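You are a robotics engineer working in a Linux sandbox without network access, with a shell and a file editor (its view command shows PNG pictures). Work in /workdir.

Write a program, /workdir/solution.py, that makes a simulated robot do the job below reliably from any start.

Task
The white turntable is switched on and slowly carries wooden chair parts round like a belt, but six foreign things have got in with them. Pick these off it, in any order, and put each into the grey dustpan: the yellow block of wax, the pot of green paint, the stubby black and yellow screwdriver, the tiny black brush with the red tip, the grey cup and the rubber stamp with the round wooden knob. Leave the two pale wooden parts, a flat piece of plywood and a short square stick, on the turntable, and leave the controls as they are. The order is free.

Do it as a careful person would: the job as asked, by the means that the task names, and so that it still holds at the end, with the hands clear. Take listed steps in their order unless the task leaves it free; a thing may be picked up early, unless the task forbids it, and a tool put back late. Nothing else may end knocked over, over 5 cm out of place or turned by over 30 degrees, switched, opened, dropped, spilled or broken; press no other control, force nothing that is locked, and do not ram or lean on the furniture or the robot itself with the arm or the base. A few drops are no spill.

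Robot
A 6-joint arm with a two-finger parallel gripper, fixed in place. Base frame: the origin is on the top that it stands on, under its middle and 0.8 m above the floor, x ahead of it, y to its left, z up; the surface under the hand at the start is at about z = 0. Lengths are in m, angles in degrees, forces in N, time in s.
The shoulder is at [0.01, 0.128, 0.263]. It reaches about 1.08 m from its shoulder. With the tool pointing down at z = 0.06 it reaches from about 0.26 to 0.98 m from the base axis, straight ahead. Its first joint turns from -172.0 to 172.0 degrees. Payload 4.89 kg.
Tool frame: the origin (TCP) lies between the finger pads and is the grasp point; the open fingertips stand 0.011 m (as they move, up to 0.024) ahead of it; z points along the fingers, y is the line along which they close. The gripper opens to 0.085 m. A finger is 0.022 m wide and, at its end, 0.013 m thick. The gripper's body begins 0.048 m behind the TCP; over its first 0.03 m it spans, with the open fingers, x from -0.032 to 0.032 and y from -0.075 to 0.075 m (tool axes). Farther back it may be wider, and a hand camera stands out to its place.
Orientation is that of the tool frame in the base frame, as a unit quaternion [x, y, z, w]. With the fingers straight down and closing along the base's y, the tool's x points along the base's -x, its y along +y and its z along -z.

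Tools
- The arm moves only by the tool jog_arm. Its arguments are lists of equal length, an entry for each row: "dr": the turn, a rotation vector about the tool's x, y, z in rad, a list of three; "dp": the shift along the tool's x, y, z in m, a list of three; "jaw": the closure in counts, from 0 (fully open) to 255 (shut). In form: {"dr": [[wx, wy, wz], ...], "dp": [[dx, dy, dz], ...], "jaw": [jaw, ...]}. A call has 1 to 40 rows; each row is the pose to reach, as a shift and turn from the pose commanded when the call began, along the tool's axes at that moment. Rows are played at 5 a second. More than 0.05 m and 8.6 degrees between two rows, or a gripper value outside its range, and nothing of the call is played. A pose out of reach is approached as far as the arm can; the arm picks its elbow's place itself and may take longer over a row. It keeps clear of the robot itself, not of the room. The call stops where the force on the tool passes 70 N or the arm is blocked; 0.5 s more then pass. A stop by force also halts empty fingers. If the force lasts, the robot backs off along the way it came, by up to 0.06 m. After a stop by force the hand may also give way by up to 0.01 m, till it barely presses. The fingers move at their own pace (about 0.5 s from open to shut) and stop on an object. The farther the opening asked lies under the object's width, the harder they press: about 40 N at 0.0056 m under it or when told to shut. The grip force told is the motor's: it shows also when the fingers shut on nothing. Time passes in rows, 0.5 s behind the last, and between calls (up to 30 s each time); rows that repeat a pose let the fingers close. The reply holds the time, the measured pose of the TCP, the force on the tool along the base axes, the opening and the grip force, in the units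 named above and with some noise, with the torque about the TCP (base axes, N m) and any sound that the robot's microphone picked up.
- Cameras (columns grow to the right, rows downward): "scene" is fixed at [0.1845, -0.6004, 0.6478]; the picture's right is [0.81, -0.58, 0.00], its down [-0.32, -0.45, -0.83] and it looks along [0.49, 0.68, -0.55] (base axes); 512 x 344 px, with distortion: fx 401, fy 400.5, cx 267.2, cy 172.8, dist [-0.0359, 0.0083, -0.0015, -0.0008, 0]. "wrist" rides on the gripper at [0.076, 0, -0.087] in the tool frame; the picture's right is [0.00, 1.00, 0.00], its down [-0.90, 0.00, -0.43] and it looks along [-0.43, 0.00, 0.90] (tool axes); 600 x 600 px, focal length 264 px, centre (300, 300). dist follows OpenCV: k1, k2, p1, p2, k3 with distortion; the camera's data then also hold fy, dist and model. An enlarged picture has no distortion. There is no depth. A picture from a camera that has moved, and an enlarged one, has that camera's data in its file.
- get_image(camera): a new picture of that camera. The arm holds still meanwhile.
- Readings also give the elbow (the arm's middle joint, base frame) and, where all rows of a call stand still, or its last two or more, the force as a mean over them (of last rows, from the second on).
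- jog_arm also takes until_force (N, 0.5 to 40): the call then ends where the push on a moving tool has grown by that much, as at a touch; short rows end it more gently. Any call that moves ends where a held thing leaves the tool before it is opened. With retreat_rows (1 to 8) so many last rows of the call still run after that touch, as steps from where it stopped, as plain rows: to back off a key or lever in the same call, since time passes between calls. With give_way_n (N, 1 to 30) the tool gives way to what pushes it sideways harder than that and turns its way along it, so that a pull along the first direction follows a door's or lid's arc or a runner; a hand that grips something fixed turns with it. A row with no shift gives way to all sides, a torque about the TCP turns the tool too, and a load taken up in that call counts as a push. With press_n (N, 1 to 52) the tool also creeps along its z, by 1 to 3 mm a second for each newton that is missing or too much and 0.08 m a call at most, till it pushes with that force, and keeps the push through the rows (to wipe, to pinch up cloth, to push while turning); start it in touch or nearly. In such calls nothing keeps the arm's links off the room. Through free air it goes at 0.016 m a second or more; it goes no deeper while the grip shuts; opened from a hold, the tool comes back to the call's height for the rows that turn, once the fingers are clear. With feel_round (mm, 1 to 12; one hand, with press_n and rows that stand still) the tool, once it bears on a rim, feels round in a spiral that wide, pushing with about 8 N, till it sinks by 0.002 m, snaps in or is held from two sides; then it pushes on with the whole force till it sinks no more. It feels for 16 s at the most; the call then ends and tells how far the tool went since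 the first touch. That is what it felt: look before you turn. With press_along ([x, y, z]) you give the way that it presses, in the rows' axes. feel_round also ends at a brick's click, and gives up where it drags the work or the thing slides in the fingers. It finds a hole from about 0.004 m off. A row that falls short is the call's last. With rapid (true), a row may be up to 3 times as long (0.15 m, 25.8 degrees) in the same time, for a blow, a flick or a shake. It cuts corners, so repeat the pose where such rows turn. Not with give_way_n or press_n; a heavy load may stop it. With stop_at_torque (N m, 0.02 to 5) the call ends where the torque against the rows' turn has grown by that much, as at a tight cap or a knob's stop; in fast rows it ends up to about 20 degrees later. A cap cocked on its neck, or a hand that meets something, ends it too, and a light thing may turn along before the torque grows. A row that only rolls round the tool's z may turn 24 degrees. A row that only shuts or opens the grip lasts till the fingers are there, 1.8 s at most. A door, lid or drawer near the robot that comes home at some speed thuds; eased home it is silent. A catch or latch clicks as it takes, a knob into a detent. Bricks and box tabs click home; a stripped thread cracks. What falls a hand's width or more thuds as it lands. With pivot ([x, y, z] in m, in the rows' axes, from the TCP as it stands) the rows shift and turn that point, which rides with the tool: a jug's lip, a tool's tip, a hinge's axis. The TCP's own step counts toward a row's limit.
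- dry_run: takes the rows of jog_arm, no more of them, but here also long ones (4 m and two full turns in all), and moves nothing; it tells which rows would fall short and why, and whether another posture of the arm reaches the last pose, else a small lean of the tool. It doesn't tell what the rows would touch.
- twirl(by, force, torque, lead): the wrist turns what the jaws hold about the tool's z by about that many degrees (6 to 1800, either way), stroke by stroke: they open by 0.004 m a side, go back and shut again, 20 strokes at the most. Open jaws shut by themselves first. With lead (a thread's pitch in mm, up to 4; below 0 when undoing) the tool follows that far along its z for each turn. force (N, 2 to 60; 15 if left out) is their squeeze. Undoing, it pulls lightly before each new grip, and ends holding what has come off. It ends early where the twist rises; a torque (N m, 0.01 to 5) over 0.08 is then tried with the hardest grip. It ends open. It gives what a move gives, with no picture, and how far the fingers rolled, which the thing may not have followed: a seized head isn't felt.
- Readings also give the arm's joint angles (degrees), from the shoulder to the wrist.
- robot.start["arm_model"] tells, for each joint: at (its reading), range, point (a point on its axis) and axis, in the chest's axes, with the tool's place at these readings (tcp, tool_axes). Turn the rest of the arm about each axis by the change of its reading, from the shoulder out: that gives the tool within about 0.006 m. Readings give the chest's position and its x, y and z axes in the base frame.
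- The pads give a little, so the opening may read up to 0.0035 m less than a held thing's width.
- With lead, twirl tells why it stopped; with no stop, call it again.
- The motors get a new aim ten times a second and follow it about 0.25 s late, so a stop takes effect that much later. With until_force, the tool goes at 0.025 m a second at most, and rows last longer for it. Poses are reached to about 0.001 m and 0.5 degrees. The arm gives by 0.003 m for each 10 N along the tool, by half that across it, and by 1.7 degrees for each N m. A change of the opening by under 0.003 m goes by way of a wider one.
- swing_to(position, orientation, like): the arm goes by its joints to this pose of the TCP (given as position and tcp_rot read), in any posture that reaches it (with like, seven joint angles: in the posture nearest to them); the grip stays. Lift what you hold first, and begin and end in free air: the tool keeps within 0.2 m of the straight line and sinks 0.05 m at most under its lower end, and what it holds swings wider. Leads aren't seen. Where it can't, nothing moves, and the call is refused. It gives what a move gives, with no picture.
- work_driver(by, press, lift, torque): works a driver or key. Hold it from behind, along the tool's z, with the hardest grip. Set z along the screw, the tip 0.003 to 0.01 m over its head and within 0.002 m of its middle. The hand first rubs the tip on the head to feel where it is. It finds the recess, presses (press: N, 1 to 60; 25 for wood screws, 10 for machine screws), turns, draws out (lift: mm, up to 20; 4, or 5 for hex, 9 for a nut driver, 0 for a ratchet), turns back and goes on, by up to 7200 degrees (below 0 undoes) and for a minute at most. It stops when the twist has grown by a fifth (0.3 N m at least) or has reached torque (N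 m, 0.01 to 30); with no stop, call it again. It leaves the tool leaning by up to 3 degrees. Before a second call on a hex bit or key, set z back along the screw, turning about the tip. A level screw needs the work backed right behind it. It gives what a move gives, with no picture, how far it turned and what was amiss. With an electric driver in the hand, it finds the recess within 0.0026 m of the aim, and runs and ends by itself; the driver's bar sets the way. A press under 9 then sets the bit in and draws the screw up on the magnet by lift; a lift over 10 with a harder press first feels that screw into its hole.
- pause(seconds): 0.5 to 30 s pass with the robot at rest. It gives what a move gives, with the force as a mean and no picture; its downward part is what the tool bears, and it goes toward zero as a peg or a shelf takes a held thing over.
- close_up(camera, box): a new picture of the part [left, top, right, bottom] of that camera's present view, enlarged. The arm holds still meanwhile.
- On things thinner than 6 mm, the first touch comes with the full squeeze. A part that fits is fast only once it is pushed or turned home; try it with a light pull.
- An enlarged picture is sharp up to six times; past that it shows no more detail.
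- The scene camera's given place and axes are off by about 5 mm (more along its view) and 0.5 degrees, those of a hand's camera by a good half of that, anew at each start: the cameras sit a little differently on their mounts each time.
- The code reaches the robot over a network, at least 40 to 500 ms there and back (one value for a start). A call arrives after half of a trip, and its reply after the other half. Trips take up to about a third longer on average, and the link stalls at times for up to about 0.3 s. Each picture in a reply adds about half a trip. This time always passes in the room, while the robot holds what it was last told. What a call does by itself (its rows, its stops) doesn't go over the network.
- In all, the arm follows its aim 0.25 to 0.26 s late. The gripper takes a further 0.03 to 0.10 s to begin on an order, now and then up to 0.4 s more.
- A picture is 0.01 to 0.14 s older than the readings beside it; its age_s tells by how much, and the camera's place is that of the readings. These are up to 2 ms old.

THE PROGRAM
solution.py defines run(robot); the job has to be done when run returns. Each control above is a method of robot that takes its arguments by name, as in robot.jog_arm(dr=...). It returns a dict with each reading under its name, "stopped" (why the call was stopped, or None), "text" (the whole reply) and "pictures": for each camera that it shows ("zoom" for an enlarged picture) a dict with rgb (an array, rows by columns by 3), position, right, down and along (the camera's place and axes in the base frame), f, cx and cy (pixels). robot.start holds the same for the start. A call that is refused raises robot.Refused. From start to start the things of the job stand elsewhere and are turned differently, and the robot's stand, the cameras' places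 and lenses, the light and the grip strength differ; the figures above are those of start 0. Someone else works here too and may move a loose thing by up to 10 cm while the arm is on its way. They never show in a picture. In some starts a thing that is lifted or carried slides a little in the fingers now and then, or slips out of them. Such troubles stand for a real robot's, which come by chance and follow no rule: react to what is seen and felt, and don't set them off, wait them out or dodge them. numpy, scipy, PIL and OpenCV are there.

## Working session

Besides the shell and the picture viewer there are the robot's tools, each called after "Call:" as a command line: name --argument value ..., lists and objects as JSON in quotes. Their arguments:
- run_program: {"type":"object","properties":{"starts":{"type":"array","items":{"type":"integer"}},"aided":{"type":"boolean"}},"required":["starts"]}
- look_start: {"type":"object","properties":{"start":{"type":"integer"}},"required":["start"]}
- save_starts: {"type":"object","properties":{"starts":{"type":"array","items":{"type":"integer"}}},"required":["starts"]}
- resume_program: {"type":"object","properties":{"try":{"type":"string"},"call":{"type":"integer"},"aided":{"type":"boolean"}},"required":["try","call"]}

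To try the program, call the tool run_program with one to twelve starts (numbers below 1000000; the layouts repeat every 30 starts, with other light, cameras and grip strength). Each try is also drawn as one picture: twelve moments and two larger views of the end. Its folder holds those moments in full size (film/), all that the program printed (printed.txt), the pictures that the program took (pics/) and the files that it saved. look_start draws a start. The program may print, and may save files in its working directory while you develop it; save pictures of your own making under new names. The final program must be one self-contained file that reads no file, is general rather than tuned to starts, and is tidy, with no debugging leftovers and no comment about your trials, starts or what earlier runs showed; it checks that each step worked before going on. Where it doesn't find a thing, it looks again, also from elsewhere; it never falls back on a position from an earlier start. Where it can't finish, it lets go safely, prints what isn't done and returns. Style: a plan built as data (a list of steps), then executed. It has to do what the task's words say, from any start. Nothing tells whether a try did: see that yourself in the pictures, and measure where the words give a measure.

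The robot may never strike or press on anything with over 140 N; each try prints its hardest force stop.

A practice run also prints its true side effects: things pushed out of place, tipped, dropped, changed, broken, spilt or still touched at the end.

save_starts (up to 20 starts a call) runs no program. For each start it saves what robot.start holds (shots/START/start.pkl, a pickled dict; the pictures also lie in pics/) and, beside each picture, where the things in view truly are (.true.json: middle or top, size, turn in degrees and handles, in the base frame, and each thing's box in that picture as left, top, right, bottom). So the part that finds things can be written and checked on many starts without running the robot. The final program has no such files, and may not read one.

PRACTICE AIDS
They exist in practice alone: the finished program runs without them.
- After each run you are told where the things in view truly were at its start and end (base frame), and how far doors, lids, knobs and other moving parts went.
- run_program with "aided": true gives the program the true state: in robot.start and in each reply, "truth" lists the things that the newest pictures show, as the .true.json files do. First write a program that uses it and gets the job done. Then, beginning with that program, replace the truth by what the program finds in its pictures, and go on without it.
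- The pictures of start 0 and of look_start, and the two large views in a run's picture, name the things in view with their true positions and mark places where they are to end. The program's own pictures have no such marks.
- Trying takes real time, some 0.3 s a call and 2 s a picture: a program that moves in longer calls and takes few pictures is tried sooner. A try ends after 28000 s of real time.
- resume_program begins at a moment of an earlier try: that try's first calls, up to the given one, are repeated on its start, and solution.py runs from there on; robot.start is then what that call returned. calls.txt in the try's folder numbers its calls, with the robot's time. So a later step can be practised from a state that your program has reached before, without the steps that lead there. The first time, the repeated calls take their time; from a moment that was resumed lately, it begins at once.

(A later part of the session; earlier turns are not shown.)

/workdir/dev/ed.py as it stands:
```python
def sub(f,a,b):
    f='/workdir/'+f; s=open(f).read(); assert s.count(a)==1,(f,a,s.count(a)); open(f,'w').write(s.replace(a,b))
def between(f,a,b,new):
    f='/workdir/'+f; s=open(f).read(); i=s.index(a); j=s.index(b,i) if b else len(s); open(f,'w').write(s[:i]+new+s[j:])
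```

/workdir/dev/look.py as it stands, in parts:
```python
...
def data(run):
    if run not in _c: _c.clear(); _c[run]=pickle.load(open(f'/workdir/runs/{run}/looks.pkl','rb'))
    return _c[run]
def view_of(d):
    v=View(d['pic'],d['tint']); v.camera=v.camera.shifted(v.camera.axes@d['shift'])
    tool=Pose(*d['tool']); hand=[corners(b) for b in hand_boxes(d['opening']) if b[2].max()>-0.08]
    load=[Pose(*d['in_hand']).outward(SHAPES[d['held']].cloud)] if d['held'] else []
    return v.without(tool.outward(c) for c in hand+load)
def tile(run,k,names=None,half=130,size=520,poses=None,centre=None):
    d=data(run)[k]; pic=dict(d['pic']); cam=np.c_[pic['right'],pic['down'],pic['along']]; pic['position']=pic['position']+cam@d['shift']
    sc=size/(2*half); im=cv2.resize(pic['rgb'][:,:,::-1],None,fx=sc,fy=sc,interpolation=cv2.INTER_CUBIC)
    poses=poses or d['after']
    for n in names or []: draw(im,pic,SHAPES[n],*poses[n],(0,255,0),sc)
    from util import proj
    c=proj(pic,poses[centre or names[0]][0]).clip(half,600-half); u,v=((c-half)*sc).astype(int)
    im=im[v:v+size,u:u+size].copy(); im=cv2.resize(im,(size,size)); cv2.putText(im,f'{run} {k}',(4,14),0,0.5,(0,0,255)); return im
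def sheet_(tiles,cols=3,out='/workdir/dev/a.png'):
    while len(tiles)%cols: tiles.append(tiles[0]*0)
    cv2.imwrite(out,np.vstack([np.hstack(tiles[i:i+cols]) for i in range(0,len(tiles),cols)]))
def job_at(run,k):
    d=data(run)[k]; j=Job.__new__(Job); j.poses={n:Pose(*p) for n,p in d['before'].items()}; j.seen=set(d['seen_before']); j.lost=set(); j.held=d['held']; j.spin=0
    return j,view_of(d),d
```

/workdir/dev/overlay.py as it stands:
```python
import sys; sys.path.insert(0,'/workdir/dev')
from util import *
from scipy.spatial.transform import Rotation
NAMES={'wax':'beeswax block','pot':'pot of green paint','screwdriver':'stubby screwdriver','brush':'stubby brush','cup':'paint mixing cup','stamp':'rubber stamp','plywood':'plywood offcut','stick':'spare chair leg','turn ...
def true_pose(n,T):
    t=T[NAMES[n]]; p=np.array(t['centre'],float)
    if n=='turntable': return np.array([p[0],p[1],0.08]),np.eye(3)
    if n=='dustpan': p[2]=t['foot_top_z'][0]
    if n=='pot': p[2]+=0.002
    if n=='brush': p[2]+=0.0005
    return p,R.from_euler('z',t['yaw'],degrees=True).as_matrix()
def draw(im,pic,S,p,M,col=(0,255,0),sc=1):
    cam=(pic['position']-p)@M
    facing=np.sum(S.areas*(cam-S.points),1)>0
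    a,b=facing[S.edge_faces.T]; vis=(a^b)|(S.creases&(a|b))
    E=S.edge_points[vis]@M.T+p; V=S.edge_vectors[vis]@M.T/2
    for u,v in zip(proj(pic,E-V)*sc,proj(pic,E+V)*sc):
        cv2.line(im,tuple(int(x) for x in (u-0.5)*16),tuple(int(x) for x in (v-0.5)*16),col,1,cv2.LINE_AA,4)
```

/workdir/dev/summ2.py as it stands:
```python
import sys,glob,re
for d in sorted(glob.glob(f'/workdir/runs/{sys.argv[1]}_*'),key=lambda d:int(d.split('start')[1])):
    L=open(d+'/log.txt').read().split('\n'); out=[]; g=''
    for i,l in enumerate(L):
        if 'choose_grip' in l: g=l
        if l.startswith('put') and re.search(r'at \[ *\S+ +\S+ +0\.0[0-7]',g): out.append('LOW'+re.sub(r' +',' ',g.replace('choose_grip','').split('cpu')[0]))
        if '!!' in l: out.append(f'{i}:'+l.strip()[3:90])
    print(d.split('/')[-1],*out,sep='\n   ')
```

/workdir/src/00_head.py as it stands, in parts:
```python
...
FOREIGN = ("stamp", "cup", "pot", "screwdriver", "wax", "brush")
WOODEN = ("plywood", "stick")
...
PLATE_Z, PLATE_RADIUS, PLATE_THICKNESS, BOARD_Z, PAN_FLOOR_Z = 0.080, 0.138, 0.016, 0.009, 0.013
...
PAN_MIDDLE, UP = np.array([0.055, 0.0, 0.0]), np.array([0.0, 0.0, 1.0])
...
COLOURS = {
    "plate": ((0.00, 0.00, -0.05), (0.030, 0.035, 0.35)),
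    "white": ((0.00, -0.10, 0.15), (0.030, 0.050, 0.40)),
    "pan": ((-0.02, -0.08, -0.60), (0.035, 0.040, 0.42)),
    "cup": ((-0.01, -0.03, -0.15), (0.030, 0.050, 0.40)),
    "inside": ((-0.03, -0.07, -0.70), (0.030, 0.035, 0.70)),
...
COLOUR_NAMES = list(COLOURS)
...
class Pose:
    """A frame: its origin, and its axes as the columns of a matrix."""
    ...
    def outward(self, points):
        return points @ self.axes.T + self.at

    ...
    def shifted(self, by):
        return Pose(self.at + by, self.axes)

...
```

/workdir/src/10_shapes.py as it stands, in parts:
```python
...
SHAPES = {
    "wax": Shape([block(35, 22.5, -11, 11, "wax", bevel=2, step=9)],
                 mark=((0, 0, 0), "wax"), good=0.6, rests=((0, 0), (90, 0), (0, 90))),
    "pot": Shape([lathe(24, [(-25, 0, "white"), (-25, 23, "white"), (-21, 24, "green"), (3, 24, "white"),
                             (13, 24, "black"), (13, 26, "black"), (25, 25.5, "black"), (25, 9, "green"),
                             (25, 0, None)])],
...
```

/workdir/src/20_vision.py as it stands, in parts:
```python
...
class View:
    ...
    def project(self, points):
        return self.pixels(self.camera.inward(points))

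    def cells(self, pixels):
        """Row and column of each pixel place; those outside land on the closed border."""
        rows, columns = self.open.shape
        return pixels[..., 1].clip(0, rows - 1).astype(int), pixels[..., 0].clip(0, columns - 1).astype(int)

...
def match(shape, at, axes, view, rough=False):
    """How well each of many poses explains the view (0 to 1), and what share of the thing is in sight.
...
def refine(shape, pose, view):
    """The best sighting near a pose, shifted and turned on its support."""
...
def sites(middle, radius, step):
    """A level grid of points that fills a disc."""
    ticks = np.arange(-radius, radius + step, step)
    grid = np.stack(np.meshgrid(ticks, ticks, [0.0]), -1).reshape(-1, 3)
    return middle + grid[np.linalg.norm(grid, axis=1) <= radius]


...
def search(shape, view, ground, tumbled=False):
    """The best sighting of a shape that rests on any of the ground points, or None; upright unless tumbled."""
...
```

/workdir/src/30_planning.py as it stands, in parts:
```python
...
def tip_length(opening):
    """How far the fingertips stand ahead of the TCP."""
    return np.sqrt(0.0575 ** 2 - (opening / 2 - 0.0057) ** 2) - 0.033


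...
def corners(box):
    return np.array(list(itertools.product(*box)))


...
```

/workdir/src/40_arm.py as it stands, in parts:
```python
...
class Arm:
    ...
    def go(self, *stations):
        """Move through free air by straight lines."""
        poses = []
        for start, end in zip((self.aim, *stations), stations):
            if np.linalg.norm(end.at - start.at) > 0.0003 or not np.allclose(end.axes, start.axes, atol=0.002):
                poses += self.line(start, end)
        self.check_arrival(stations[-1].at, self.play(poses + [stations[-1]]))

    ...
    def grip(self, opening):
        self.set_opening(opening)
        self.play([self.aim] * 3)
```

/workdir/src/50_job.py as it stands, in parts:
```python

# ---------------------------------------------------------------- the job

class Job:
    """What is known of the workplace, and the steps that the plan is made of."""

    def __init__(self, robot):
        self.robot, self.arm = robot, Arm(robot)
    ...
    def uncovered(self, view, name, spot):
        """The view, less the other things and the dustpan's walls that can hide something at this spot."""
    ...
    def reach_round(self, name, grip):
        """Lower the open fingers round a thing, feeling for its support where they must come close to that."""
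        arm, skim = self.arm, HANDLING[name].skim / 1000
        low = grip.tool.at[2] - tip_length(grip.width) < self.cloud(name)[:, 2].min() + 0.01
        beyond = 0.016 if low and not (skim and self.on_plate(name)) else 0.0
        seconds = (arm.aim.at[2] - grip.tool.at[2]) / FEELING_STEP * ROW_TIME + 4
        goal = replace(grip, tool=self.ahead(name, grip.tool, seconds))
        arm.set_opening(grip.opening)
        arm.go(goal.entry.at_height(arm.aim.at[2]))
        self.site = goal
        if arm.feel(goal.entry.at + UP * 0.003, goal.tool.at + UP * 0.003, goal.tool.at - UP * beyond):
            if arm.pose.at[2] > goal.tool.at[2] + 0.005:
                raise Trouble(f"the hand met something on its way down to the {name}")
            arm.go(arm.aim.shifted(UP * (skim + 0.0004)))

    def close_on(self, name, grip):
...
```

```bash
cd /workdir && python3 dev/summ2.py 020 | grep -v "no room"; cd dev; python3 - <<'E'
from look import *
t=[]
for s in range(96,103):
    run=f'020_start{s}'; D=data(run); ks=[k for k,d in enumerate(D) if d['tool'][0][2]>0.3]
    k=min(ks[-6:],key=lambda k:np.linalg.norm((D[k]['pic']['position']-(D[k]['after']['dustpan'][0]+D[k]['after']['turntable'][0])/2)[:2]))
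    d=D[k]; P=dict(d['after']); P['c']=((P['dustpan'][0]*0.6+P['turntable'][0]*0.4),None)
    t.append(tile(run,k,[n for n in FOREIGN if n in P and n in d['seen']],half=135,size=450,poses=P,centre='c'))
sheet_(t,4)
E
```

```text
020_start96
   58:pick Trouble('the fingers did not close on the stamp')
   85:pick Trouble('the fingers did not close on the stamp')
   LOW stamp at [0.599 0.114 0.036] lean [-0. 0. 0.] twist 62 w 34 open 56 gap 9.0 
   223:pick Trouble('the fingers did not close on the brush')
020_start97
020_start98
   57:put Trouble('the cup slipped out of the fingers')
   LOW screwdriver at [0.65 0.035 0.038] lean [-0. 0. 0.] twist 77 w 34 open 56 gap 9.0 
020_start99
020_start100
   LOW pot at [ 0.654 -0.158 0.054] lean [-0. 0. 0.] twist 9 w 52 open 74 gap 9.0 
   LOW wax at [ 0.642 -0.065 0.038] lean [ -3. -16. 0.] twist 50 w 70 open 85 gap 7.5 
   204:pick Trouble('the fingers did not close on the brush')
   224:pick Trouble('the fingers did not close on the brush')
   244:pick Trouble('the fingers did not close on the brush')
   264:pick Trouble('the fingers did not close on the brush')
020_start101
   LOW screwdriver at [ 0.69 -0.038 0.039] lean [ -6. -32. 0.] twist -16 w 34 open 74 gap 9.0 
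   177:pick Trouble('the hand met something on its way down to the wax')
   LOW wax at [ 0.684 -0.089 0.041] lean [ -3. -48. 0.] twist -18 w 45 open 67 gap 9.0 
020_start102
   175:pick Trouble('the fingers did not close on the brush')
```

View /workdir/dev/a.png

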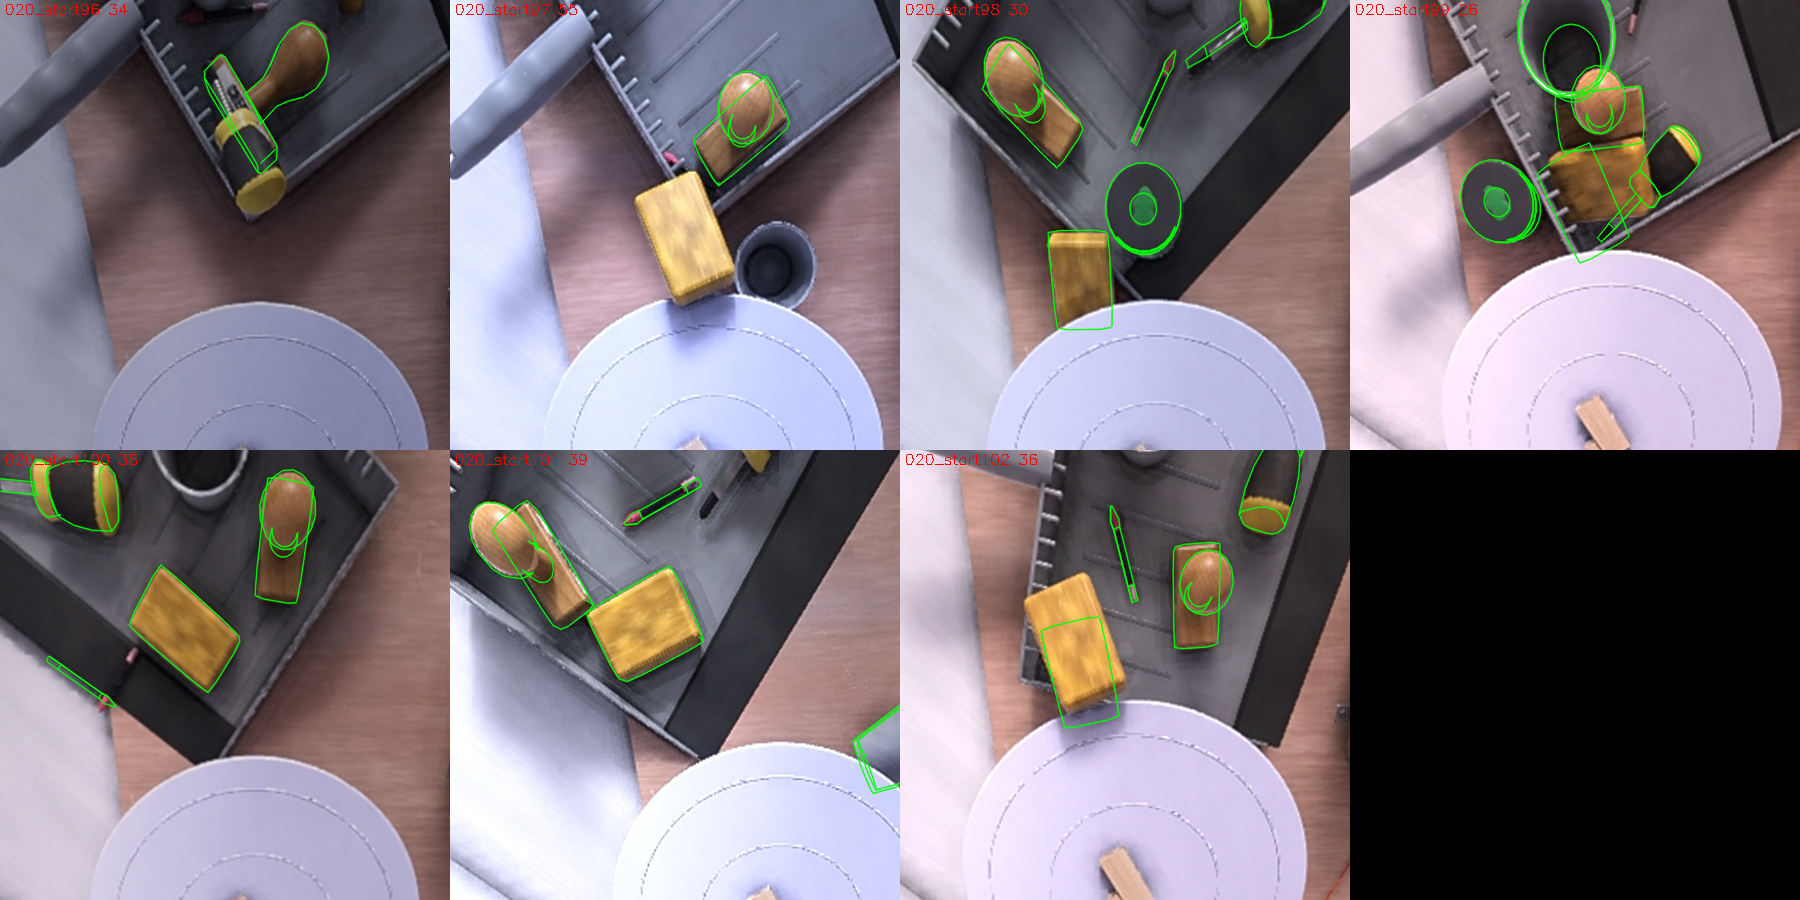

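```bash
cd /workdir && f(){ sed -n "$2p" runs/020_start$1/log.txt | sed -E 's/(look [0-9]+ cpu [0-9.]+).* ('$3'\??\[[^]]*\](\([0-9.]*\))?( MOVED [0-9]+)?).*/\1 \2/' | cut -c1-150; echo; }; f 96 44,64 stamp; f 96 212,232 brush; f 102 164,182 brush
```

```text
   choose_grip screwdriver at [ 0.984 -0.123  0.107] lean [-0. -8.  0.] twist 28 w 34 open 56 gap 9.0 cpu 0.6
   choose_grip wax at [ 0.813 -0.125  0.106] lean [-0.  0.  0.] twist 47 w 45 open 67 gap 9.0 cpu 0.2
   choose_grip brush at [ 0.975 -0.054  0.101] lean [-0. -8.  0.] twist 19 w 58 open 80 gap 9.0 cpu 1.0
pick stamp
   choose_grip stamp at [0.55  0.097 0.034] lean [-0.  0.  0.] twist -46 w 50 open 72 gap 9.0 cpu 0.4
   call 27 t 76.5 rows 12 jaw 0 [0.5507, 0.0975, 0.1832] 0.0853 0.1 
  look 7 cpu 1.0 stamp[-4 -3](0.60)
   choose_grip stamp at [0.548 0.096 0.034] lean [-0.  0.  0.] twist -44 w 50 open 72 gap 9.0 cpu 0.6
   call 29 t 79.5 rows 3 jaw 40 [0.548, 0.095, 0.1834] 0.072 0.1 
   call 30 t 88.1 rows 40 jaw 40 [0.5499, 0.0956, 0.0267] 0.072 0.8 stopped in row 40: the force on the tool changed by as much as was ask
   call 31 t 89.3 rows 3 jaw 40 [0.5486, 0.0964, 0.0312] 0.072 0.1 
   call 32 t 90.6 rows 3 jaw 136 [0.549, 0.0965, 0.0329] 0.0403 0.6 
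   call 33 t 91.8 rows 3 jaw 145 [0.5482, 0.0958, 0.0333] 0.0362 0.7 
   call 34 t 93.4 rows 3 jaw 154 [0.5492, 0.0961, 0.0338] 0.0333 0.2 
   call 35 t 95.4 rows 3 jaw 40 [0.5493, 0.0961, 0.0339] 0.0722 0.0 
  !! pick Trouble('the fingers did not close on the stamp')
let_go
   call 36 t 96.6 rows 3 jaw 40 [0.5493, 0.0961, 0.0339] 0.0722 0.0 
   call 37 t 99.2 rows 10 jaw 40 [0.5475, 0.0957, 0.183] 0.0722 0.1 
survey
   call 38 t 103.7 rows 19 jaw 0 [0.8229, -0.076, 0.3294] 0.0853 0.1 

   call 129 t 342.9 rows 3 jaw 0 [0.5517, 0.0023, 0.1446] 0.0847 0.1 
  look 29 cpu 1.3 brush[-1  1]
pick brush
   choose_grip brush at [ 0.978 -0.053  0.105] lean [ 2.  0. -0.] twist 108 w 5 open 16 gap 6.6 cpu 2.0
   call 131 t 350.9 rows 20 jaw 0 [0.9784, -0.0534, 0.1447] 0.0847 0.0 
  look 30 cpu 1.1 brush[-3  2](0.75)
   choose_grip brush at [ 0.976 -0.049  0.106] lean [-0.  8.  0.] twist 107 w 5 open 16 gap 6.6 cpu 2.0
   call 133 t 355.6 rows 4 jaw 208 [0.976, -0.0497, 0.1455] 0.0157 0.1 
   call 134 t 358.7 rows 18 jaw 208 [0.9752, -0.0479, 0.1055] 0.0157 0.3 stopped in row 13: the force on the tool changed by as much as was ask
   call 135 t 359.9 rows 3 jaw 208 [0.9745, -0.0488, 0.1064] 0.0157 0.0 
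   call 136 t 361.3 rows 3 jaw 255 [0.9749, -0.0486, 0.1092] 0.0001 26.9 
   call 137 t 363.0 rows 3 jaw 208 [0.9749, -0.0486, 0.1095] 0.016 0.1 
  !! pick Trouble('the fingers did not close on the brush')
let_go
   call 138 t 364.2 rows 3 jaw 208 [0.9749, -0.0486, 0.1095] 0.016 0.0 
   call 139 t 365.6 rows 4 jaw 208 [0.9731, -0.0491, 0.141] 0.016 0.1 
survey
   call 140 t 371.1 rows 25 jaw 0 [0.8239, -0.076, 0.3303] 0.0853 0.0 
  look 31 cpu 2.4 brush[-1  2](0.61)
   call 142 t 377.2 rows 15 jaw 0 [0.5232, -0.0345, 0.3305] 0.0853 0.2 
  look 32 cpu 1.3 brush[-1  2]

   choose_grip brush at [0.921 0.018 0.104] lean [-0.  0.  0.] twist -4 w 5 open 16 gap 6.6 cpu 1.6
   choose_grip wax None cpu 4.9
pick brush
   choose_grip brush at [0.921 0.018 0.104] lean [-0.  0.  0.] twist -4 w 5 open 16 gap 6.6 cpu 1.9
   call 103 t 273.9 rows 20 jaw 0 [0.9207, 0.0165, 0.1445] 0.0853 0.1 
  look 26 cpu 1.1 brush[0 0](0.80)
   choose_grip brush at [0.919 0.015 0.104] lean [-0.  0.  0.] twist -4 w 5 open 16 gap 6.6 cpu 1.8
   call 105 t 278.2 rows 3 jaw 208 [0.919, 0.0153, 0.1444] 0.015 0.1 
   call 106 t 281.4 rows 18 jaw 208 [0.9185, 0.0165, 0.104] 0.015 0.0 stopped in row 13: the force on the tool changed by as much as was ask
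   call 107 t 282.6 rows 3 jaw 208 [0.9187, 0.0165, 0.1051] 0.015 0.1 
   call 108 t 283.9 rows 3 jaw 255 [0.9192, 0.0157, 0.1079] 0.0 22.2 
   call 109 t 285.7 rows 3 jaw 208 [0.9195, 0.0155, 0.1087] 0.016 0.1 
  !! pick Trouble('the fingers did not close on the brush')
let_go
   call 110 t 286.9 rows 3 jaw 208 [0.9195, 0.0155, 0.1087] 0.016 0.1 
   call 111 t 288.2 rows 4 jaw 208 [0.9177, 0.0158, 0.1408] 0.016 0.2 
survey
   call 112 t 291.8 rows 15 jaw 0 [0.7535, -0.008, 0.331] 0.085 0.1 
  look 27 cpu 2.1 brush[1 1](0.67) MOVED 12
```

```bash
cd /workdir && cat > dev/t_touch.py <<'E'
import glob,re,sys
for d in sorted(glob.glob('/workdir/runs/'+sys.argv[1]+'_*')):
    try: L=open(d+'/log.txt').read().split('\n')
    except: continue
    for i,l in enumerate(L):
        if l.startswith('pick brush'):
            seq=[]; j=i+1
            while j<len(L) and not re.match(r'(put|let_go)',L[j]): seq.append(L[j]); j+=1
            k=[n for n,s in enumerate(seq) if 'force on the tool' in s]
            if not k: print(d[-11:],'no touch'); continue
            out=[]
            for s in seq[k[0]:k[0]+3]:
                m=re.search(r'rows (\d+) jaw (\d+) \[\S+ \S+ (\S+)\] (\S+) (\S+) (stopped in row (\d+))?',s)
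                if m: out.append(f'{float(m[3])*1000:.1f}'+(f'(r{m[7]}/{m[1]})' if m[7] else '')); w=m[4]
            print(d[-11:],*out,w,end=' | ')
E
python3 dev/t_touch.py '01[1-9]'; python3 dev/t_touch.py 020; echo; grep -h -A12 '"text"' runs/020_start102/*.json 2>/dev/null | head -5; ls runs/020_start102
```

```text
011_start61 103.8(r12/17) 103.9 104.3 0.0045 | 011_start61 37.0(r25/32) 37.1 37.0 0.0003 | 011_start61 38.9(r24/31) 38.9 39.3 0.0002 | 011_start61 37.3(r25/32) 37.3 37.3 0.0001 | 011_start61 39.4(r25/31) 39.5 39.4 0.0001 | 011_start62 103.6(r12/16) 103.6 104.4 0.0043 | 011_start63 103.7(r12/17) 104.7 104.6 0.0044 | 011_start64 105.0(r12/16) 105.0 105.5 0.0046 | 011_start65 104.9(r12/16) 104.8 105.6 0.0043 | 011_start66 106.1(r13/17) 106.1 106.5 0.0043 | 011_start67 103.5(r12/17) 104.7 104.7 0.0044 | 011_start68 36.6(r25/30) 37.3 37.3 0.0002 | 011_start68 36.9(r25/31) 36.9 37.2 0.0001 | 011_start68 36.7(r25/30) 36.9 36.8 0.0001 | 011_start68 39.3(r26/31) 40.5 40.4 0.0001 | 011_start68 39.5(r25/30) 40.4 40.4 0.0 | 012_start69 104.2(r12/17) 104.1 104.1 0.0043 | 012_start70 104.1(r16/21) 104.1 104.2 0.0045 | 012_start71 104.1(r12/16) 104.2 104.3 0.0045 | 012_start72 104.2(r16/20) 104.3 104.2 0.0043 | 012_start73 104.2(r17/22) 104.3 104.4 0.0041 | 012_start74 104.0(r12/17) 105.4 105.0 0.0047 | 015_start70 103.7(r13/17) 103.7 104.4 0.0052 | 015_start72 103.7(r13/17) 103.7 104.0 0.0054 | 015_start72 104.4(r12/16) 104.2 104.4 0.004 | 015_start74 103.9(r12/17) 104.0 104.2 0.0053 | 015_start75 103.7(r12/17) 103.8 104.1 0.0052 | 015_start77 103.7(r12/17) 103.8 104.1 0.0054 | 015_start78 103.9(r12/17) 103.7 104.2 0.0052 | 015_start79 103.6(r12/17) 103.7 104.0 0.0052 | 016_start76 104.2(r12/17) 104.2 104.3 0.0043 | 016_start80 104.2(r13/17) 104.3 104.4 0.0045 | 016_start81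 104.3(r12/17) 104.3 104.2 0.0047 | 016_start82 104.1(r12/17) 104.1 104.5 0.0051 | 016_start83 104.1(r12/17) 105.2 105.1 0.0045 | 016_start83 no touch
016_start83 no touch
016_start83 no touch
016_start83 no touch
016_start84 104.2(r12/17) 104.2 104.4 0.0045 | 017_start83 103.9(r14/18) 105.0 105.0 0.0045 | 017_start85 104.1(r14/18) 104.1 104.2 0.0043 | 017_start86 103.9(r14/18) 104.0 104.0 0.0043 | 017_start86 104.3(r13/18) 104.5 104.5 0.0045 | 017_start87 104.0(r19/23) 104.1 104.1 0.0052 | 017_start88 104.2(r15/19) 104.3 104.3 0.0052 | 017_start89 104.2(r14/18) 104.3 104.4 0.0044 | 019_start90 104.0(r14/18) 104.1 104.3 0.0045 | 019_start90 104.3(r14/18) 104.2 104.2 0.0043 | 019_start91 103.9(r14/18) 105.2 104.9 0.0045 | 019_start91 33.3(r29/34) 33.2 33.3 0.0045 | 019_start92 104.1(r14/18) 104.1 104.2 0.0043 | 019_start92 33.5(r29/34) 33.5 33.5 0.0046 | 019_start93 104.2(r14/18) 104.3 104.6 0.0047 | 019_start93 33.3(r30/34) 33.3 33.3 0.0042 | 019_start94 104.1(r14/18) 104.1 104.2 0.0052 | 019_start94 39.0(r29/34) 40.0 40.0 0.0053 | 019_start95 104.0(r14/19) 104.1 105.2 0.0041 | 20_start100 104.3(r14/19) 104.3 104.5 0.0042 | 20_start100 35.9(r29/33) 35.9 35.8 0.0 | 20_start100 35.6(r30/34) 35.6 35.6 0.0 | 20_start100 35.9(r29/33) 37.0 37.0 0.0 | 20_start100 36.1(r30/34) 36.0 36.0 0.0002 | 20_start101 104.1(r15/19) 104.1 104.3 0.0044 | 20_start102 104.0(r13/18) 105.1 107.9 0.0 | 20_start102 103.9(r14/18) 104.0 103.9 0.0047 | 020_start96 105.5(r13/18) 106.4 109.2 0.0001 | 020_start96 104.2(r14/18) 104.0 104.1 0.0044 | 020_start97 104.2(r14/18) 104.3 104.4 0.0046 | 020_start98 104.2(r14/18) 104.3 104.3 0.0043 | 020_start99 104.1(r14/18) 104.1 104.2 0.0043 | 
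calls.txt
film
film.png
log.txt
looks.pkl
pics
printed.txt
solution.py
```

```bash
cd /workdir/dev && python3 - <<'E'
from ed import *
sub('src/50_job.py','''            arm.go(arm.aim.shifted(UP * (skim + 0.0004)))
''','''            lengthening = tip_length(grip.width) - tip_length(grip.opening)
            arm.go(arm.aim.shifted(UP * (skim + lengthening - BEARING)))
''')
sub('src/50_job.py','''# ---------------------------------------------------------------- the job

''','''# ---------------------------------------------------------------- the job

BEARING = 0.0006  # the hand is told to be this much lower, so that fingertips that touch the support stay on it


''')
E
python3 - <<'E'
import glob,re,numpy as np
n=0
for d in sorted(glob.glob('/workdir/runs/0*')):
    try: L=open(d+'/log.txt').read().split('\n')
    except: continue
    n+=1; hub=None
    for i,l in enumerate(L):
        m=re.search(r'hub \[ *(\S+) +(\S+)',l)
        if m: hub=np.array([float(m[1]),float(m[2])])
        if '!!' in l and ('slipped' in l or 'left the tool' in l):
            c=[x for x in L[:i] if ' call ' in x][-1]; m=re.search(r'rows (\d+) jaw \d+ \[(\S+), (\S+), (\S+)\]',c); r=re.search(r'row (\d+)',c)
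            who=[x for x in L[:i] if x.startswith(('pick','put'))][-1]
            print(d[-11:],who,'r %.3f z %s'%(np.linalg.norm(np.array([float(m[2]),float(m[3])])-hub),m[4]),r and r[1],'/',m[1],end=' | ')
print(n)
E
```

```text
011_start65 pick brush r 0.110 z 0.1206 3 / 4 | 011_start68 put cup r 0.320 z 0.1172 20 / 38 | 012_start72 put stamp r 0.187 z 0.1981 8 / 39 | 012_start72 pick screwdriver r 0.097 z 0.1618 None / 5 | 012_start72 pick screwdriver r 0.097 z 0.1616 1 / 3 | 012_start74 put wax r 0.252 z 0.1491 11 / 14 | 015_start72 pick brush r 0.089 z 0.1431 None / 4 | 016_start80 put stamp r 0.219 z 0.1537 17 / 38 | 016_start81 put stamp r 0.282 z 0.1246 23 / 39 | 016_start81 pick screwdriver r 0.103 z 0.1584 None / 5 | 016_start81 pick screwdriver r 0.103 z 0.1581 1 / 3 | 016_start83 put brush r 0.115 z 0.1448 10 / 18 | 017_start86 pick brush r 0.094 z 0.145 None / 4 | 017_start87 put screwdriver r 0.136 z 0.1629 13 / 21 | 017_start88 pick screwdriver r 0.101 z 0.1581 5 / 5 | 017_start88 pick screwdriver r 0.101 z 0.1587 None / 5 | 017_start88 pick wax r 0.084 z 0.1452 4 / 4 | 019_start92 pick screwdriver r 0.103 z 0.1575 None / 5 | 020_start98 put cup r 0.315 z 0.1357 16 / 39 | 49
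```

```bash
cd /workdir/dev && OMP_NUM_THREADS=1 python3 - <<'E'
from look import *
import re
def first_after(run,n):
    L=open(f'/workdir/runs/{run}/log.txt').read().split('\n'); i=[k for k,l in enumerate(L) if l.startswith('DROPPED '+n)][0]
    return [int(l.split()[1]) for l in L[i:] if l.startswith('  look')][0]
t=[]
for run,n in (('020_start97','cup'),('020_start98','wax'),('020_start99','pot'),('020_start101','cup')):
    k0=first_after(run,n)
    for k in range(k0,k0+(6 if run.endswith('97') else 2)):
        j,v,d=job_at(run,k); j.lost={n}; T=d['truth'].get(NAMES[n])
        if not T: continue
        g=sites(np.array([*T['centre'][:2],BOARD_Z]),0.05,0.005); c=j.uncovered(v,n,g.mean(0)+UP*0.01); f=search(SHAPES[n],c,g,True)
        print(run,k,n,n in d['seen'],f and (round(f.score,2),round(float(f.sight),2),((f.pose.at-T['centre'])*1000).round()),'r',np.linalg.norm((T['centre']-j.hub)[:2]).round(3),T.get('tilt'))
        if k<k0+2: t.append(tile(run,k,[n],half=70,size=300,poses={n:(f.pose.at,f.pose.axes)}))
sheet_(t,4)
E
```

```text
020_start97 11 cup False (np.float64(0.22), 0.65, array([10.,  7.,  3.])) r 0.16 0
020_start97 12 cup False (np.float64(0.51), 0.48, array([39., -5.,  3.])) r 0.16 0
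020_start97 13 cup False (np.float64(0.21), 0.54, array([ -3., -18.,   3.])) r 0.16 0
020_start97 14 cup False (np.float64(0.53), 0.92, array([-1., -2.,  0.])) r 0.16 0
020_start97 15 cup False (np.float64(0.21), 0.65, array([14.,  6.,  0.])) r 0.16 0
020_start97 16 cup False (np.float64(0.58), 0.87, array([ 4., -4.,  0.])) r 0.16 0
020_start98 21 wax False (np.float64(0.87), 0.61, array([  7.,   0., -13.])) r 0.16 23
020_start98 22 wax False (np.float64(0.72), 0.71, array([ -3.,   1., -13.])) r 0.16 23
020_start99 11 pot True (np.float64(0.67), 0.82, array([1., 3., 1.])) r 0.189 0
020_start99 12 pot True (np.float64(0.6), 0.42, array([0., 1., 1.])) r 0.189 0
020_start101 8 cup False (np.float64(0.71), 0.84, array([ 0., -1.,  2.])) r 0.157 79
020_start101 9 cup False (np.float64(0.67), 0.78, array([8., 0., 2.])) r 0.157 79
```

View /workdir/dev/a.png

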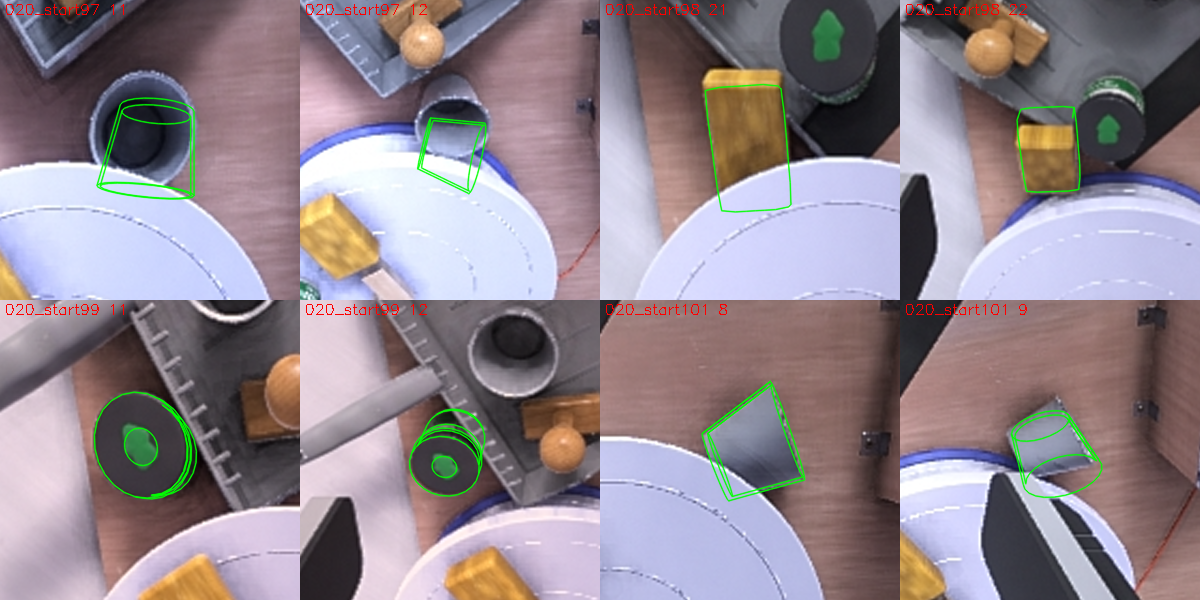

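```bash
cd /workdir/dev && OMP_NUM_THREADS=1 python3 - <<'E'
from look import *
S=SHAPES['cup']
def stats(run,k):
    j,v,d=job_at(run,k); T=d['truth'][NAMES['cup']]; P=Pose(np.array(T['centre']),np.eye(3)); c=j.uncovered(v,'cup',P.at)
    pts=P.outward(S.points); eye=v.camera.at; face=((eye-pts)*S.areas).sum(1)>0; cell=c.cells(c.project(pts)); ok=face&(c.open[cell]>0)
    print(run,k,'score %.2f'%refine(S,P,c).score,*[f"{COLOUR_NAMES[q]} {np.median(c.tinted[cell][ok&(S.colours==q)],0)}" for q in np.unique(S.colours) if (ok&(S.colours==q)).any()])
for k in (2,11,13,14,16): stats('020_start97',k)
for k in (2,8,9,12): stats('019_start91',k)
print(COLOURS['inside'],COLOURS['cup'])
E
```

```text
020_start97 2 score 0.56 cup [-0.02  0.06 -0.21] inside [-0.03  0.01 -0.67] black [-0.02  0.01 -1.61]
020_start97 11 score 0.49 inside [-0.02  0.05 -0.91] black [-0.01  0.05 -1.51]
020_start97 13 score 0.41 cup [ 0.02 -0.03 -0.24] inside [ 0.01  0.05 -1.03] black [ 0.02  0.09 -1.41]
020_start97 14 score 0.53 cup [ 0.11 -0.05 -0.66] inside [-0.01 -0.   -0.48] black [ 0.02  0.02 -1.25]
020_start97 16 score 0.57 cup [ 0.13 -0.07 -0.64] inside [ 0.01 -0.01 -0.5 ] black [ 0.03  0.   -0.86]
019_start91 2 score 0.80 cup [-0.01 -0.03  0.  ] inside [-0.03 -0.06 -0.58] black [-0.03 -0.05 -1.34]
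019_start91 8 score 0.84 inside [-0.03 -0.06 -0.83] black [-0.03 -0.07 -1.51]
019_start91 9 score 0.73 cup [-0.03 -0.1  -0.32] inside [-0.03 -0.09 -0.44] black [-0.03 -0.09 -0.48]
019_start91 12 score 0.91 inside [-0.03 -0.09 -0.74] black [-0.03 -0.09 -1.59]
((-0.03, -0.07, -0.7), (0.03, 0.035, 0.7)) ((-0.01, -0.03, -0.15), (0.03, 0.05, 0.4))
```

```bash
cd /workdir/dev && cat > t_tint.py <<'E'
from look import *
import os
rows=[]
for f in sorted(glob.glob('/workdir/runs/0[12]*/looks.pkl')):
    run=os.path.basename(os.path.dirname(f)); D=data(run)
    if len(D)<5: continue
    d=D[2]; v=view_of(d); P={n:Pose(*p) for n,p in D[3]['after'].items()}
    if 'dustpan' not in P: continue
    cell=v.cells(v.project(sites(P['turntable'].at,0.12,0.004))); rgb=v.rgb[cell]
    j,v3,_=job_at(run,3); pan=P['dustpan'].outward(corners([np.arange(0,0.11,0.01),np.arange(-0.08,0.08,0.01),[0.004]])); pc=np.median(v3.tinted[v3.cells(v3.project(pan))],0)
    j.poses=P; sc={n:refine(SHAPES[n],P[n],j.uncovered(v,n,P[n].at)).score-SHAPES[n].good if n in P else -1 for n in FOREIGN+WOODEN}
    rows.append((min(sc.values()),run,np.median(rgb,0),(rgb.max(1)>=253).mean(),pc,sc))
rows.sort(key=lambda r:r[0])
for r in rows[:12]: print(r[1],r[2],'clip %.2f'%r[3],'pan',r[4],*['%s %.2f'%(n[:3],s) for n,s in r[5].items()])
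print(len(rows)); pcs=np.array([r[4] for r in rows]); print(np.sort(pcs[:,1])); print(np.sort([r[3] for r in rows]))
E
OMP_NUM_THREADS=1 python3 t_tint.py
```

```text
011_start68 [137. 133. 156.] clip 0.00 pan [-0.01 -0.09 -0.34] sta 0.19 cup 0.14 pot 0.21 scr 0.23 wax 0.28 bru -1.00 ply 0.22 sti 0.20
020_start97 [149. 147. 182.] clip 0.04 pan [-0.02 -0.03 -0.31] sta 0.27 cup -1.00 pot 0.25 scr 0.28 wax 0.28 bru 0.03 ply 0.15 sti 0.10
019_start94 [170. 157. 175.] clip 0.01 pan [-0.01 -0.09 -0.28] sta 0.25 cup 0.17 pot 0.22 scr 0.25 wax 0.26 bru 0.08 ply 0.23 sti 0.18
016_start82 [149. 141. 171.] clip 0.00 pan [-0.02 -0.1  -0.19] sta 0.23 cup 0.10 pot 0.26 scr 0.28 wax 0.30 bru 0.13 ply 0.17 sti 0.19
012_start70 [150. 154. 190.] clip 0.10 pan [-0.01 -0.11 -0.36] sta 0.27 cup 0.15 pot 0.24 scr 0.24 wax 0.30 bru 0.10 ply 0.23 sti 0.24
015_start74 [157. 145. 168.] clip 0.00 pan [-0.01 -0.1  -0.54] sta 0.24 cup 0.16 pot 0.26 scr 0.26 wax 0.28 bru 0.10 ply 0.25 sti 0.21
012_start74 [144. 133. 155.] clip 0.00 pan [-0.01 -0.1  -0.51] sta 0.24 cup 0.17 pot 0.25 scr 0.26 wax 0.28 bru 0.10 ply 0.25 sti 0.23
011_start62 [165. 152. 174.] clip 0.01 pan [-0.01 -0.11 -0.5 ] sta 0.24 cup 0.11 pot 0.25 scr 0.26 wax 0.29 bru 0.16 ply 0.25 sti 0.25
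020_start96 [110. 106. 131.] clip 0.00 pan [-0.01 -0.11 -0.26] sta 0.23 cup 0.15 pot 0.25 scr 0.26 wax 0.27 bru 0.12 ply 0.19 sti 0.20
017_start87 [141. 131. 153.] clip 0.00 pan [-0.01 -0.1  -0.15] sta 0.27 cup 0.18 pot 0.20 scr 0.21 wax 0.25 bru 0.12 ply 0.23 sti 0.18
019_start92 [172. 159. 177.] clip 0.01 pan [-0.01 -0.1  -0.38] sta 0.23 cup 0.12 pot 0.24 scr 0.26 wax 0.29 bru 0.17 ply 0.24 sti 0.24
012_start71 [164. 154. 176.] clip 0.02 pan [-0.01 -0.1  -0.1 ] sta 0.27 cup 0.16 pot 0.23 scr 0.25 wax 0.29 bru 0.13 ply 0.23 sti 0.18
47
[-0.12 -0.11 -0.11 -0.11 -0.11 -0.11 -0.11 -0.11 -0.11 -0.1  -0.1  -0.1  -0.1  -0.1  -0.1  -0.1  -0.1  -0.1  -0.1  -0.1  -0.1  -0.1  -0.1  -0.1  -0.1  -0.1  -0.1  -0.1  -0.1  -0.1  -0.1  -0.1  -0.1
 -0.1  -0.1  -0.09 -0.09 -0.09 -0.09 -0.09 -0.09 -0.09 -0.09 -0.09 -0.08 -0.07 -0.03]
[0.   0.   0.   0.   0.   0.   0.   0.   0.   0.   0.   0.   0.   0.   0.   0.   0.   0.   0.   0.   0.   0.01 0.01 0.01 0.01 0.01 0.01 0.01 0.01 0.01 0.01 0.01 0.02 0.02 0.02 0.03 0.03 0.03 0.03
 0.04 0.04 0.04 0.05 0.08 0.1  0.1  0.13]
```

```bash
cd /workdir/dev && ls ../runs/020_start97/pics | head -8; python3 - <<'E'
from look import *
D=data('020_start97'); print(D[0]['tint'])
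fs=sorted(glob.glob('/workdir/runs/020_start97/pics/*wrist.png'))[:4]
ims=[cv2.resize(cv2.imread(f),(450,450)) for f in fs]; print(fs); sheet_(ims,4)
for k in (0,2,3):
    v=view_of(D[k]); cell=v.cells(v.project(sites(D[k]['after']['turntable'][0],0.12,0.004))); print(k,np.median(v.colours[cell],0),np.median(v.rgb[cell],0))
E
```

```text
000_scene.json
000_scene.png
000_wrist.json
000_wrist.png
001_scene.json
001_scene.png
003_wrist.json
003_wrist.png
[-0.04  0.22  5.27]
['/workdir/runs/020_start97/pics/000_wrist.png', '/workdir/runs/020_start97/pics/003_wrist.png', '/workdir/runs/020_start97/pics/006_wrist.png', '/workdir/runs/020_start97/pics/009_wrist.png']
0 [-0.04  0.25  5.2 ] [166. 165. 204.]
2 [-0.04  0.28  5.09] [149. 147. 182.]
3 [-0.04  0.19  5.26] [184. 178. 215.]
```

View /workdir/dev/a.png

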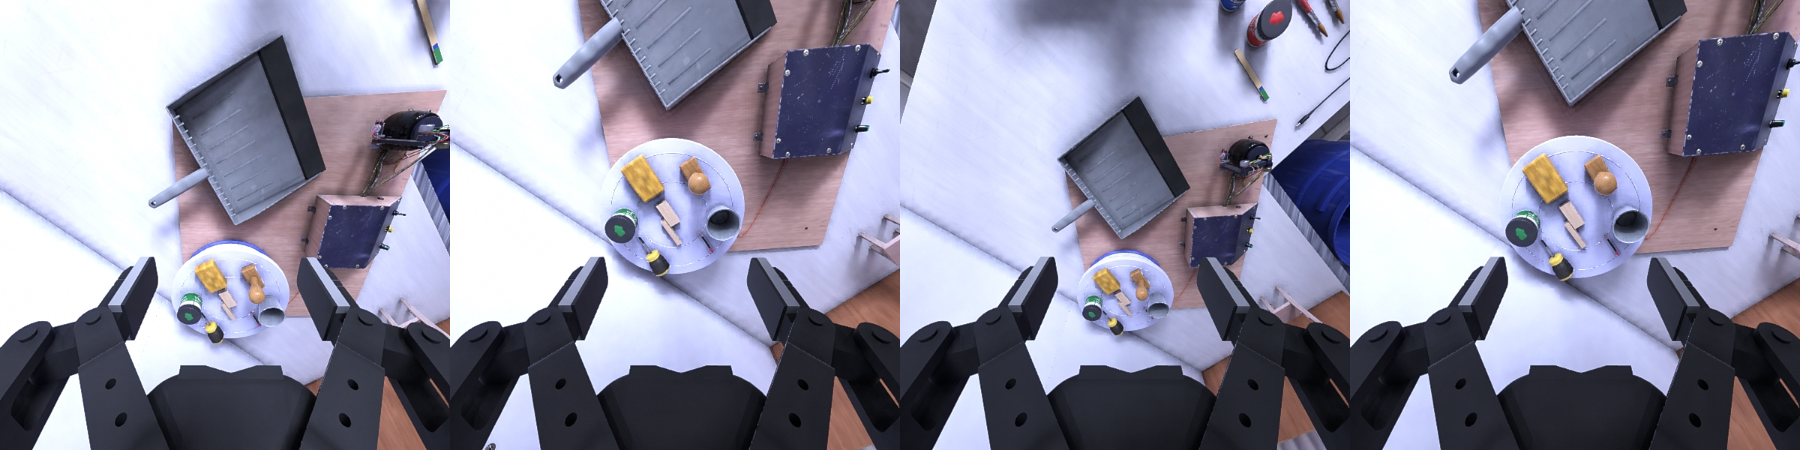

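Call:
save_starts --starts '[200,201,202,203,204,205,206,207,208,209,210,211,212,213,214,215,216,217,218,219]'

```text
shots/200: start.pkl, pics/000_scene.true.json, pics/000_wrist.true.json
shots/201: start.pkl, pics/000_scene.true.json, pics/000_wrist.true.json
shots/202: start.pkl, pics/000_scene.true.json, pics/000_wrist.true.json
shots/203: start.pkl, pics/000_scene.true.json, pics/000_wrist.true.json
shots/204: start.pkl, pics/000_scene.true.json, pics/000_wrist.true.json
shots/205: start.pkl, pics/000_scene.true.json, pics/000_wrist.true.json
shots/206: start.pkl, pics/000_scene.true.json, pics/000_wrist.true.json
shots/207: start.pkl, pics/000_scene.true.json, pics/000_wrist.true.json
shots/208: start.pkl, pics/000_scene.true.json, pics/000_wrist.true.json
shots/209: start.pkl, pics/000_scene.true.json, pics/000_wrist.true.json
shots/210: start.pkl, pics/000_scene.true.json, pics/000_wrist.true.json
shots/211: start.pkl, pics/000_scene.true.json, pics/000_wrist.true.json
shots/212: start.pkl, pics/000_scene.true.json, pics/000_wrist.true.json
shots/213: start.pkl, pics/000_scene.true.json, pics/000_wrist.true.json
shots/214: start.pkl, pics/000_scene.true.json, pics/000_wrist.true.json
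shots/215: start.pkl, pics/000_scene.true.json, pics/000_wrist.true.json
shots/216: start.pkl, pics/000_scene.true.json, pics/000_wrist.true.json
shots/217: start.pkl, pics/000_scene.true.json, pics/000_wrist.true.json
shots/218: start.pkl, pics/000_scene.true.json, pics/000_wrist.true.json
shots/219: start.pkl, pics/000_scene.true.json, pics/000_wrist.true.json
```

Call:
save_starts --starts '[220,221,222,223,224,225,226,227,228,229,230,231,232,233,234,235,236,237,238,239]'

```text
shots/220: start.pkl, pics/000_scene.true.json, pics/000_wrist.true.json
shots/221: start.pkl, pics/000_scene.true.json, pics/000_wrist.true.json
shots/222: start.pkl, pics/000_scene.true.json, pics/000_wrist.true.json
shots/223: start.pkl, pics/000_scene.true.json, pics/000_wrist.true.json
shots/224: start.pkl, pics/000_scene.true.json, pics/000_wrist.true.json
shots/225: start.pkl, pics/000_scene.true.json, pics/000_wrist.true.json
shots/226: start.pkl, pics/000_scene.true.json, pics/000_wrist.true.json
shots/227: start.pkl, pics/000_scene.true.json, pics/000_wrist.true.json
shots/228: start.pkl, pics/000_scene.true.json, pics/000_wrist.true.json
shots/229: start.pkl, pics/000_scene.true.json, pics/000_wrist.true.json
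shots/230: start.pkl, pics/000_scene.true.json, pics/000_wrist.true.json
shots/231: start.pkl, pics/000_scene.true.json, pics/000_wrist.true.json
shots/232: start.pkl, pics/000_scene.true.json, pics/000_wrist.true.json
shots/233: start.pkl, pics/000_scene.true.json, pics/000_wrist.true.json
shots/234: start.pkl, pics/000_scene.true.json, pics/000_wrist.true.json
shots/235: start.pkl, pics/000_scene.true.json, pics/000_wrist.true.json
shots/236: start.pkl, pics/000_scene.true.json, pics/000_wrist.true.json
shots/237: start.pkl, pics/000_scene.true.json, pics/000_wrist.true.json
shots/238: start.pkl, pics/000_scene.true.json, pics/000_wrist.true.json
shots/239: start.pkl, pics/000_scene.true.json, pics/000_wrist.true.json
```

Call:
save_starts --starts '[240,241,242,243,244,245,246,247,248,249,250,251,252,253,254,255,256,257,258,259]'

```text
shots/240: start.pkl, pics/000_scene.true.json, pics/000_wrist.true.json
shots/241: start.pkl, pics/000_scene.true.json, pics/000_wrist.true.json
shots/242: start.pkl, pics/000_scene.true.json, pics/000_wrist.true.json
shots/243: start.pkl, pics/000_scene.true.json, pics/000_wrist.true.json
shots/244: start.pkl, pics/000_scene.true.json, pics/000_wrist.true.json
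shots/245: start.pkl, pics/000_scene.true.json, pics/000_wrist.true.json
shots/246: start.pkl, pics/000_scene.true.json, pics/000_wrist.true.json
shots/247: start.pkl, pics/000_scene.true.json, pics/000_wrist.true.json
shots/248: start.pkl, pics/000_scene.true.json, pics/000_wrist.true.json
shots/249: start.pkl, pics/000_scene.true.json, pics/000_wrist.true.json
shots/250: start.pkl, pics/000_scene.true.json, pics/000_wrist.true.json
shots/251: start.pkl, pics/000_scene.true.json, pics/000_wrist.true.json
shots/252: start.pkl, pics/000_scene.true.json, pics/000_wrist.true.json
shots/253: start.pkl, pics/000_scene.true.json, pics/000_wrist.true.json
shots/254: start.pkl, pics/000_scene.true.json, pics/000_wrist.true.json
shots/255: start.pkl, pics/000_scene.true.json, pics/000_wrist.true.json
shots/256: start.pkl, pics/000_scene.true.json, pics/000_wrist.true.json
shots/257: start.pkl, pics/000_scene.true.json, pics/000_wrist.true.json
shots/258: start.pkl, pics/000_scene.true.json, pics/000_wrist.true.json
shots/259: start.pkl, pics/000_scene.true.json, pics/000_wrist.true.json
```

```bash
cd /workdir/dev && ls ../shots | wc -l; cat > t_tint2.py <<'E'
from look import *
import os
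R=[]
for f in sorted(glob.glob('/workdir/runs/0[12]*/looks.pkl')):
    run=os.path.basename(os.path.dirname(f)); D=data(run)
    if len(D)<5 or 'dustpan' not in D[3]['after']: continue
    P={n:Pose(*p) for n,p in D[3]['after'].items()}; v=view_of(D[0]); v3=view_of(D[3]); tint=D[0]['tint']
    pl=v.colours[v.cells(v.project(sites(P['turntable'].at,0.12,0.004)))]
    pan=P['dustpan'].outward(corners([np.arange(0,0.11,0.01),np.arange(-0.08,0.08,0.01),[0.004]])); pc=np.median(v3.colours[v3.cells(v3.project(pan))],0)
    med=np.median(pl,0); near=pl[np.abs(pl[:,:2]-med[:2]).max(1)<0.12]; dark=near[near[:,2]<np.percentile(near[:,2],25)]
    S=SHAPES['cup']; T=P.get('cup') or Pose(*D[6]['after'].get('cup',D[8]['after'].get('cup'))); pts=T.outward(S.points); ok=(((v.camera.at-pts)*S.areas).sum(1)>0)&(S.colours==COLOUR_NAMES.index('inside'))
    cup=np.median(v.colours[v.cells(v.project(pts[ok]))],0)
    body=np.median(v.colours[520:590,240:360].reshape(-1,3),0)
    R.append((tint,np.median(dark,0),pc,body,cup))
R=np.array(R)
for i,n in enumerate(('tint','dark','pan','body')):
    e=(R[:,4]-R[:,i]); m=np.median(e,0); print(n,'cup-ref',m.round(3),'sd',e.std(0).round(3),'max',np.abs(e-m).max(0).round(3))
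print('pan-tint',np.median(R[:,2]-R[:,0],0).round(3),'dark-tint',np.median(R[:,1]-R[:,0],0).round(3)); print(np.sort(R[:,0,2]))
E
OMP_NUM_THREADS=1 python3 t_tint2.py
```

```text
90
tint cup-ref [-0.03 -0.06 -0.58] sd [0.   0.01 0.09] max [0.01 0.08 0.23]
dark cup-ref [-0.03 -0.06 -0.03] sd [0.   0.01 0.08] max [0.01 0.03 0.18]
pan cup-ref [-0.02  0.04 -0.21] sd [0.   0.01 0.17] max [0.02 0.03 0.5 ]
body cup-ref [-0.05  0.06  0.84] sd [0.01 0.01 0.1 ] max [0.02 0.02 0.24]
pan-tint [-0.01 -0.1  -0.34] dark-tint [ 0.    0.   -0.54]
[4.73 4.94 4.95 4.95 4.97 4.99 4.99 5.01 5.02 5.02 5.03 5.03 5.03 5.03 5.04 5.05 5.05 5.05 5.07 5.07 5.07 5.07 5.08 5.08 5.08 5.09 5.09 5.1  5.1  5.1  5.1  5.1  5.1  5.11 5.11 5.11 5.12 5.14 5.14
 5.14 5.15 5.16 5.17 5.22 5.24 5.25 5.27]
```

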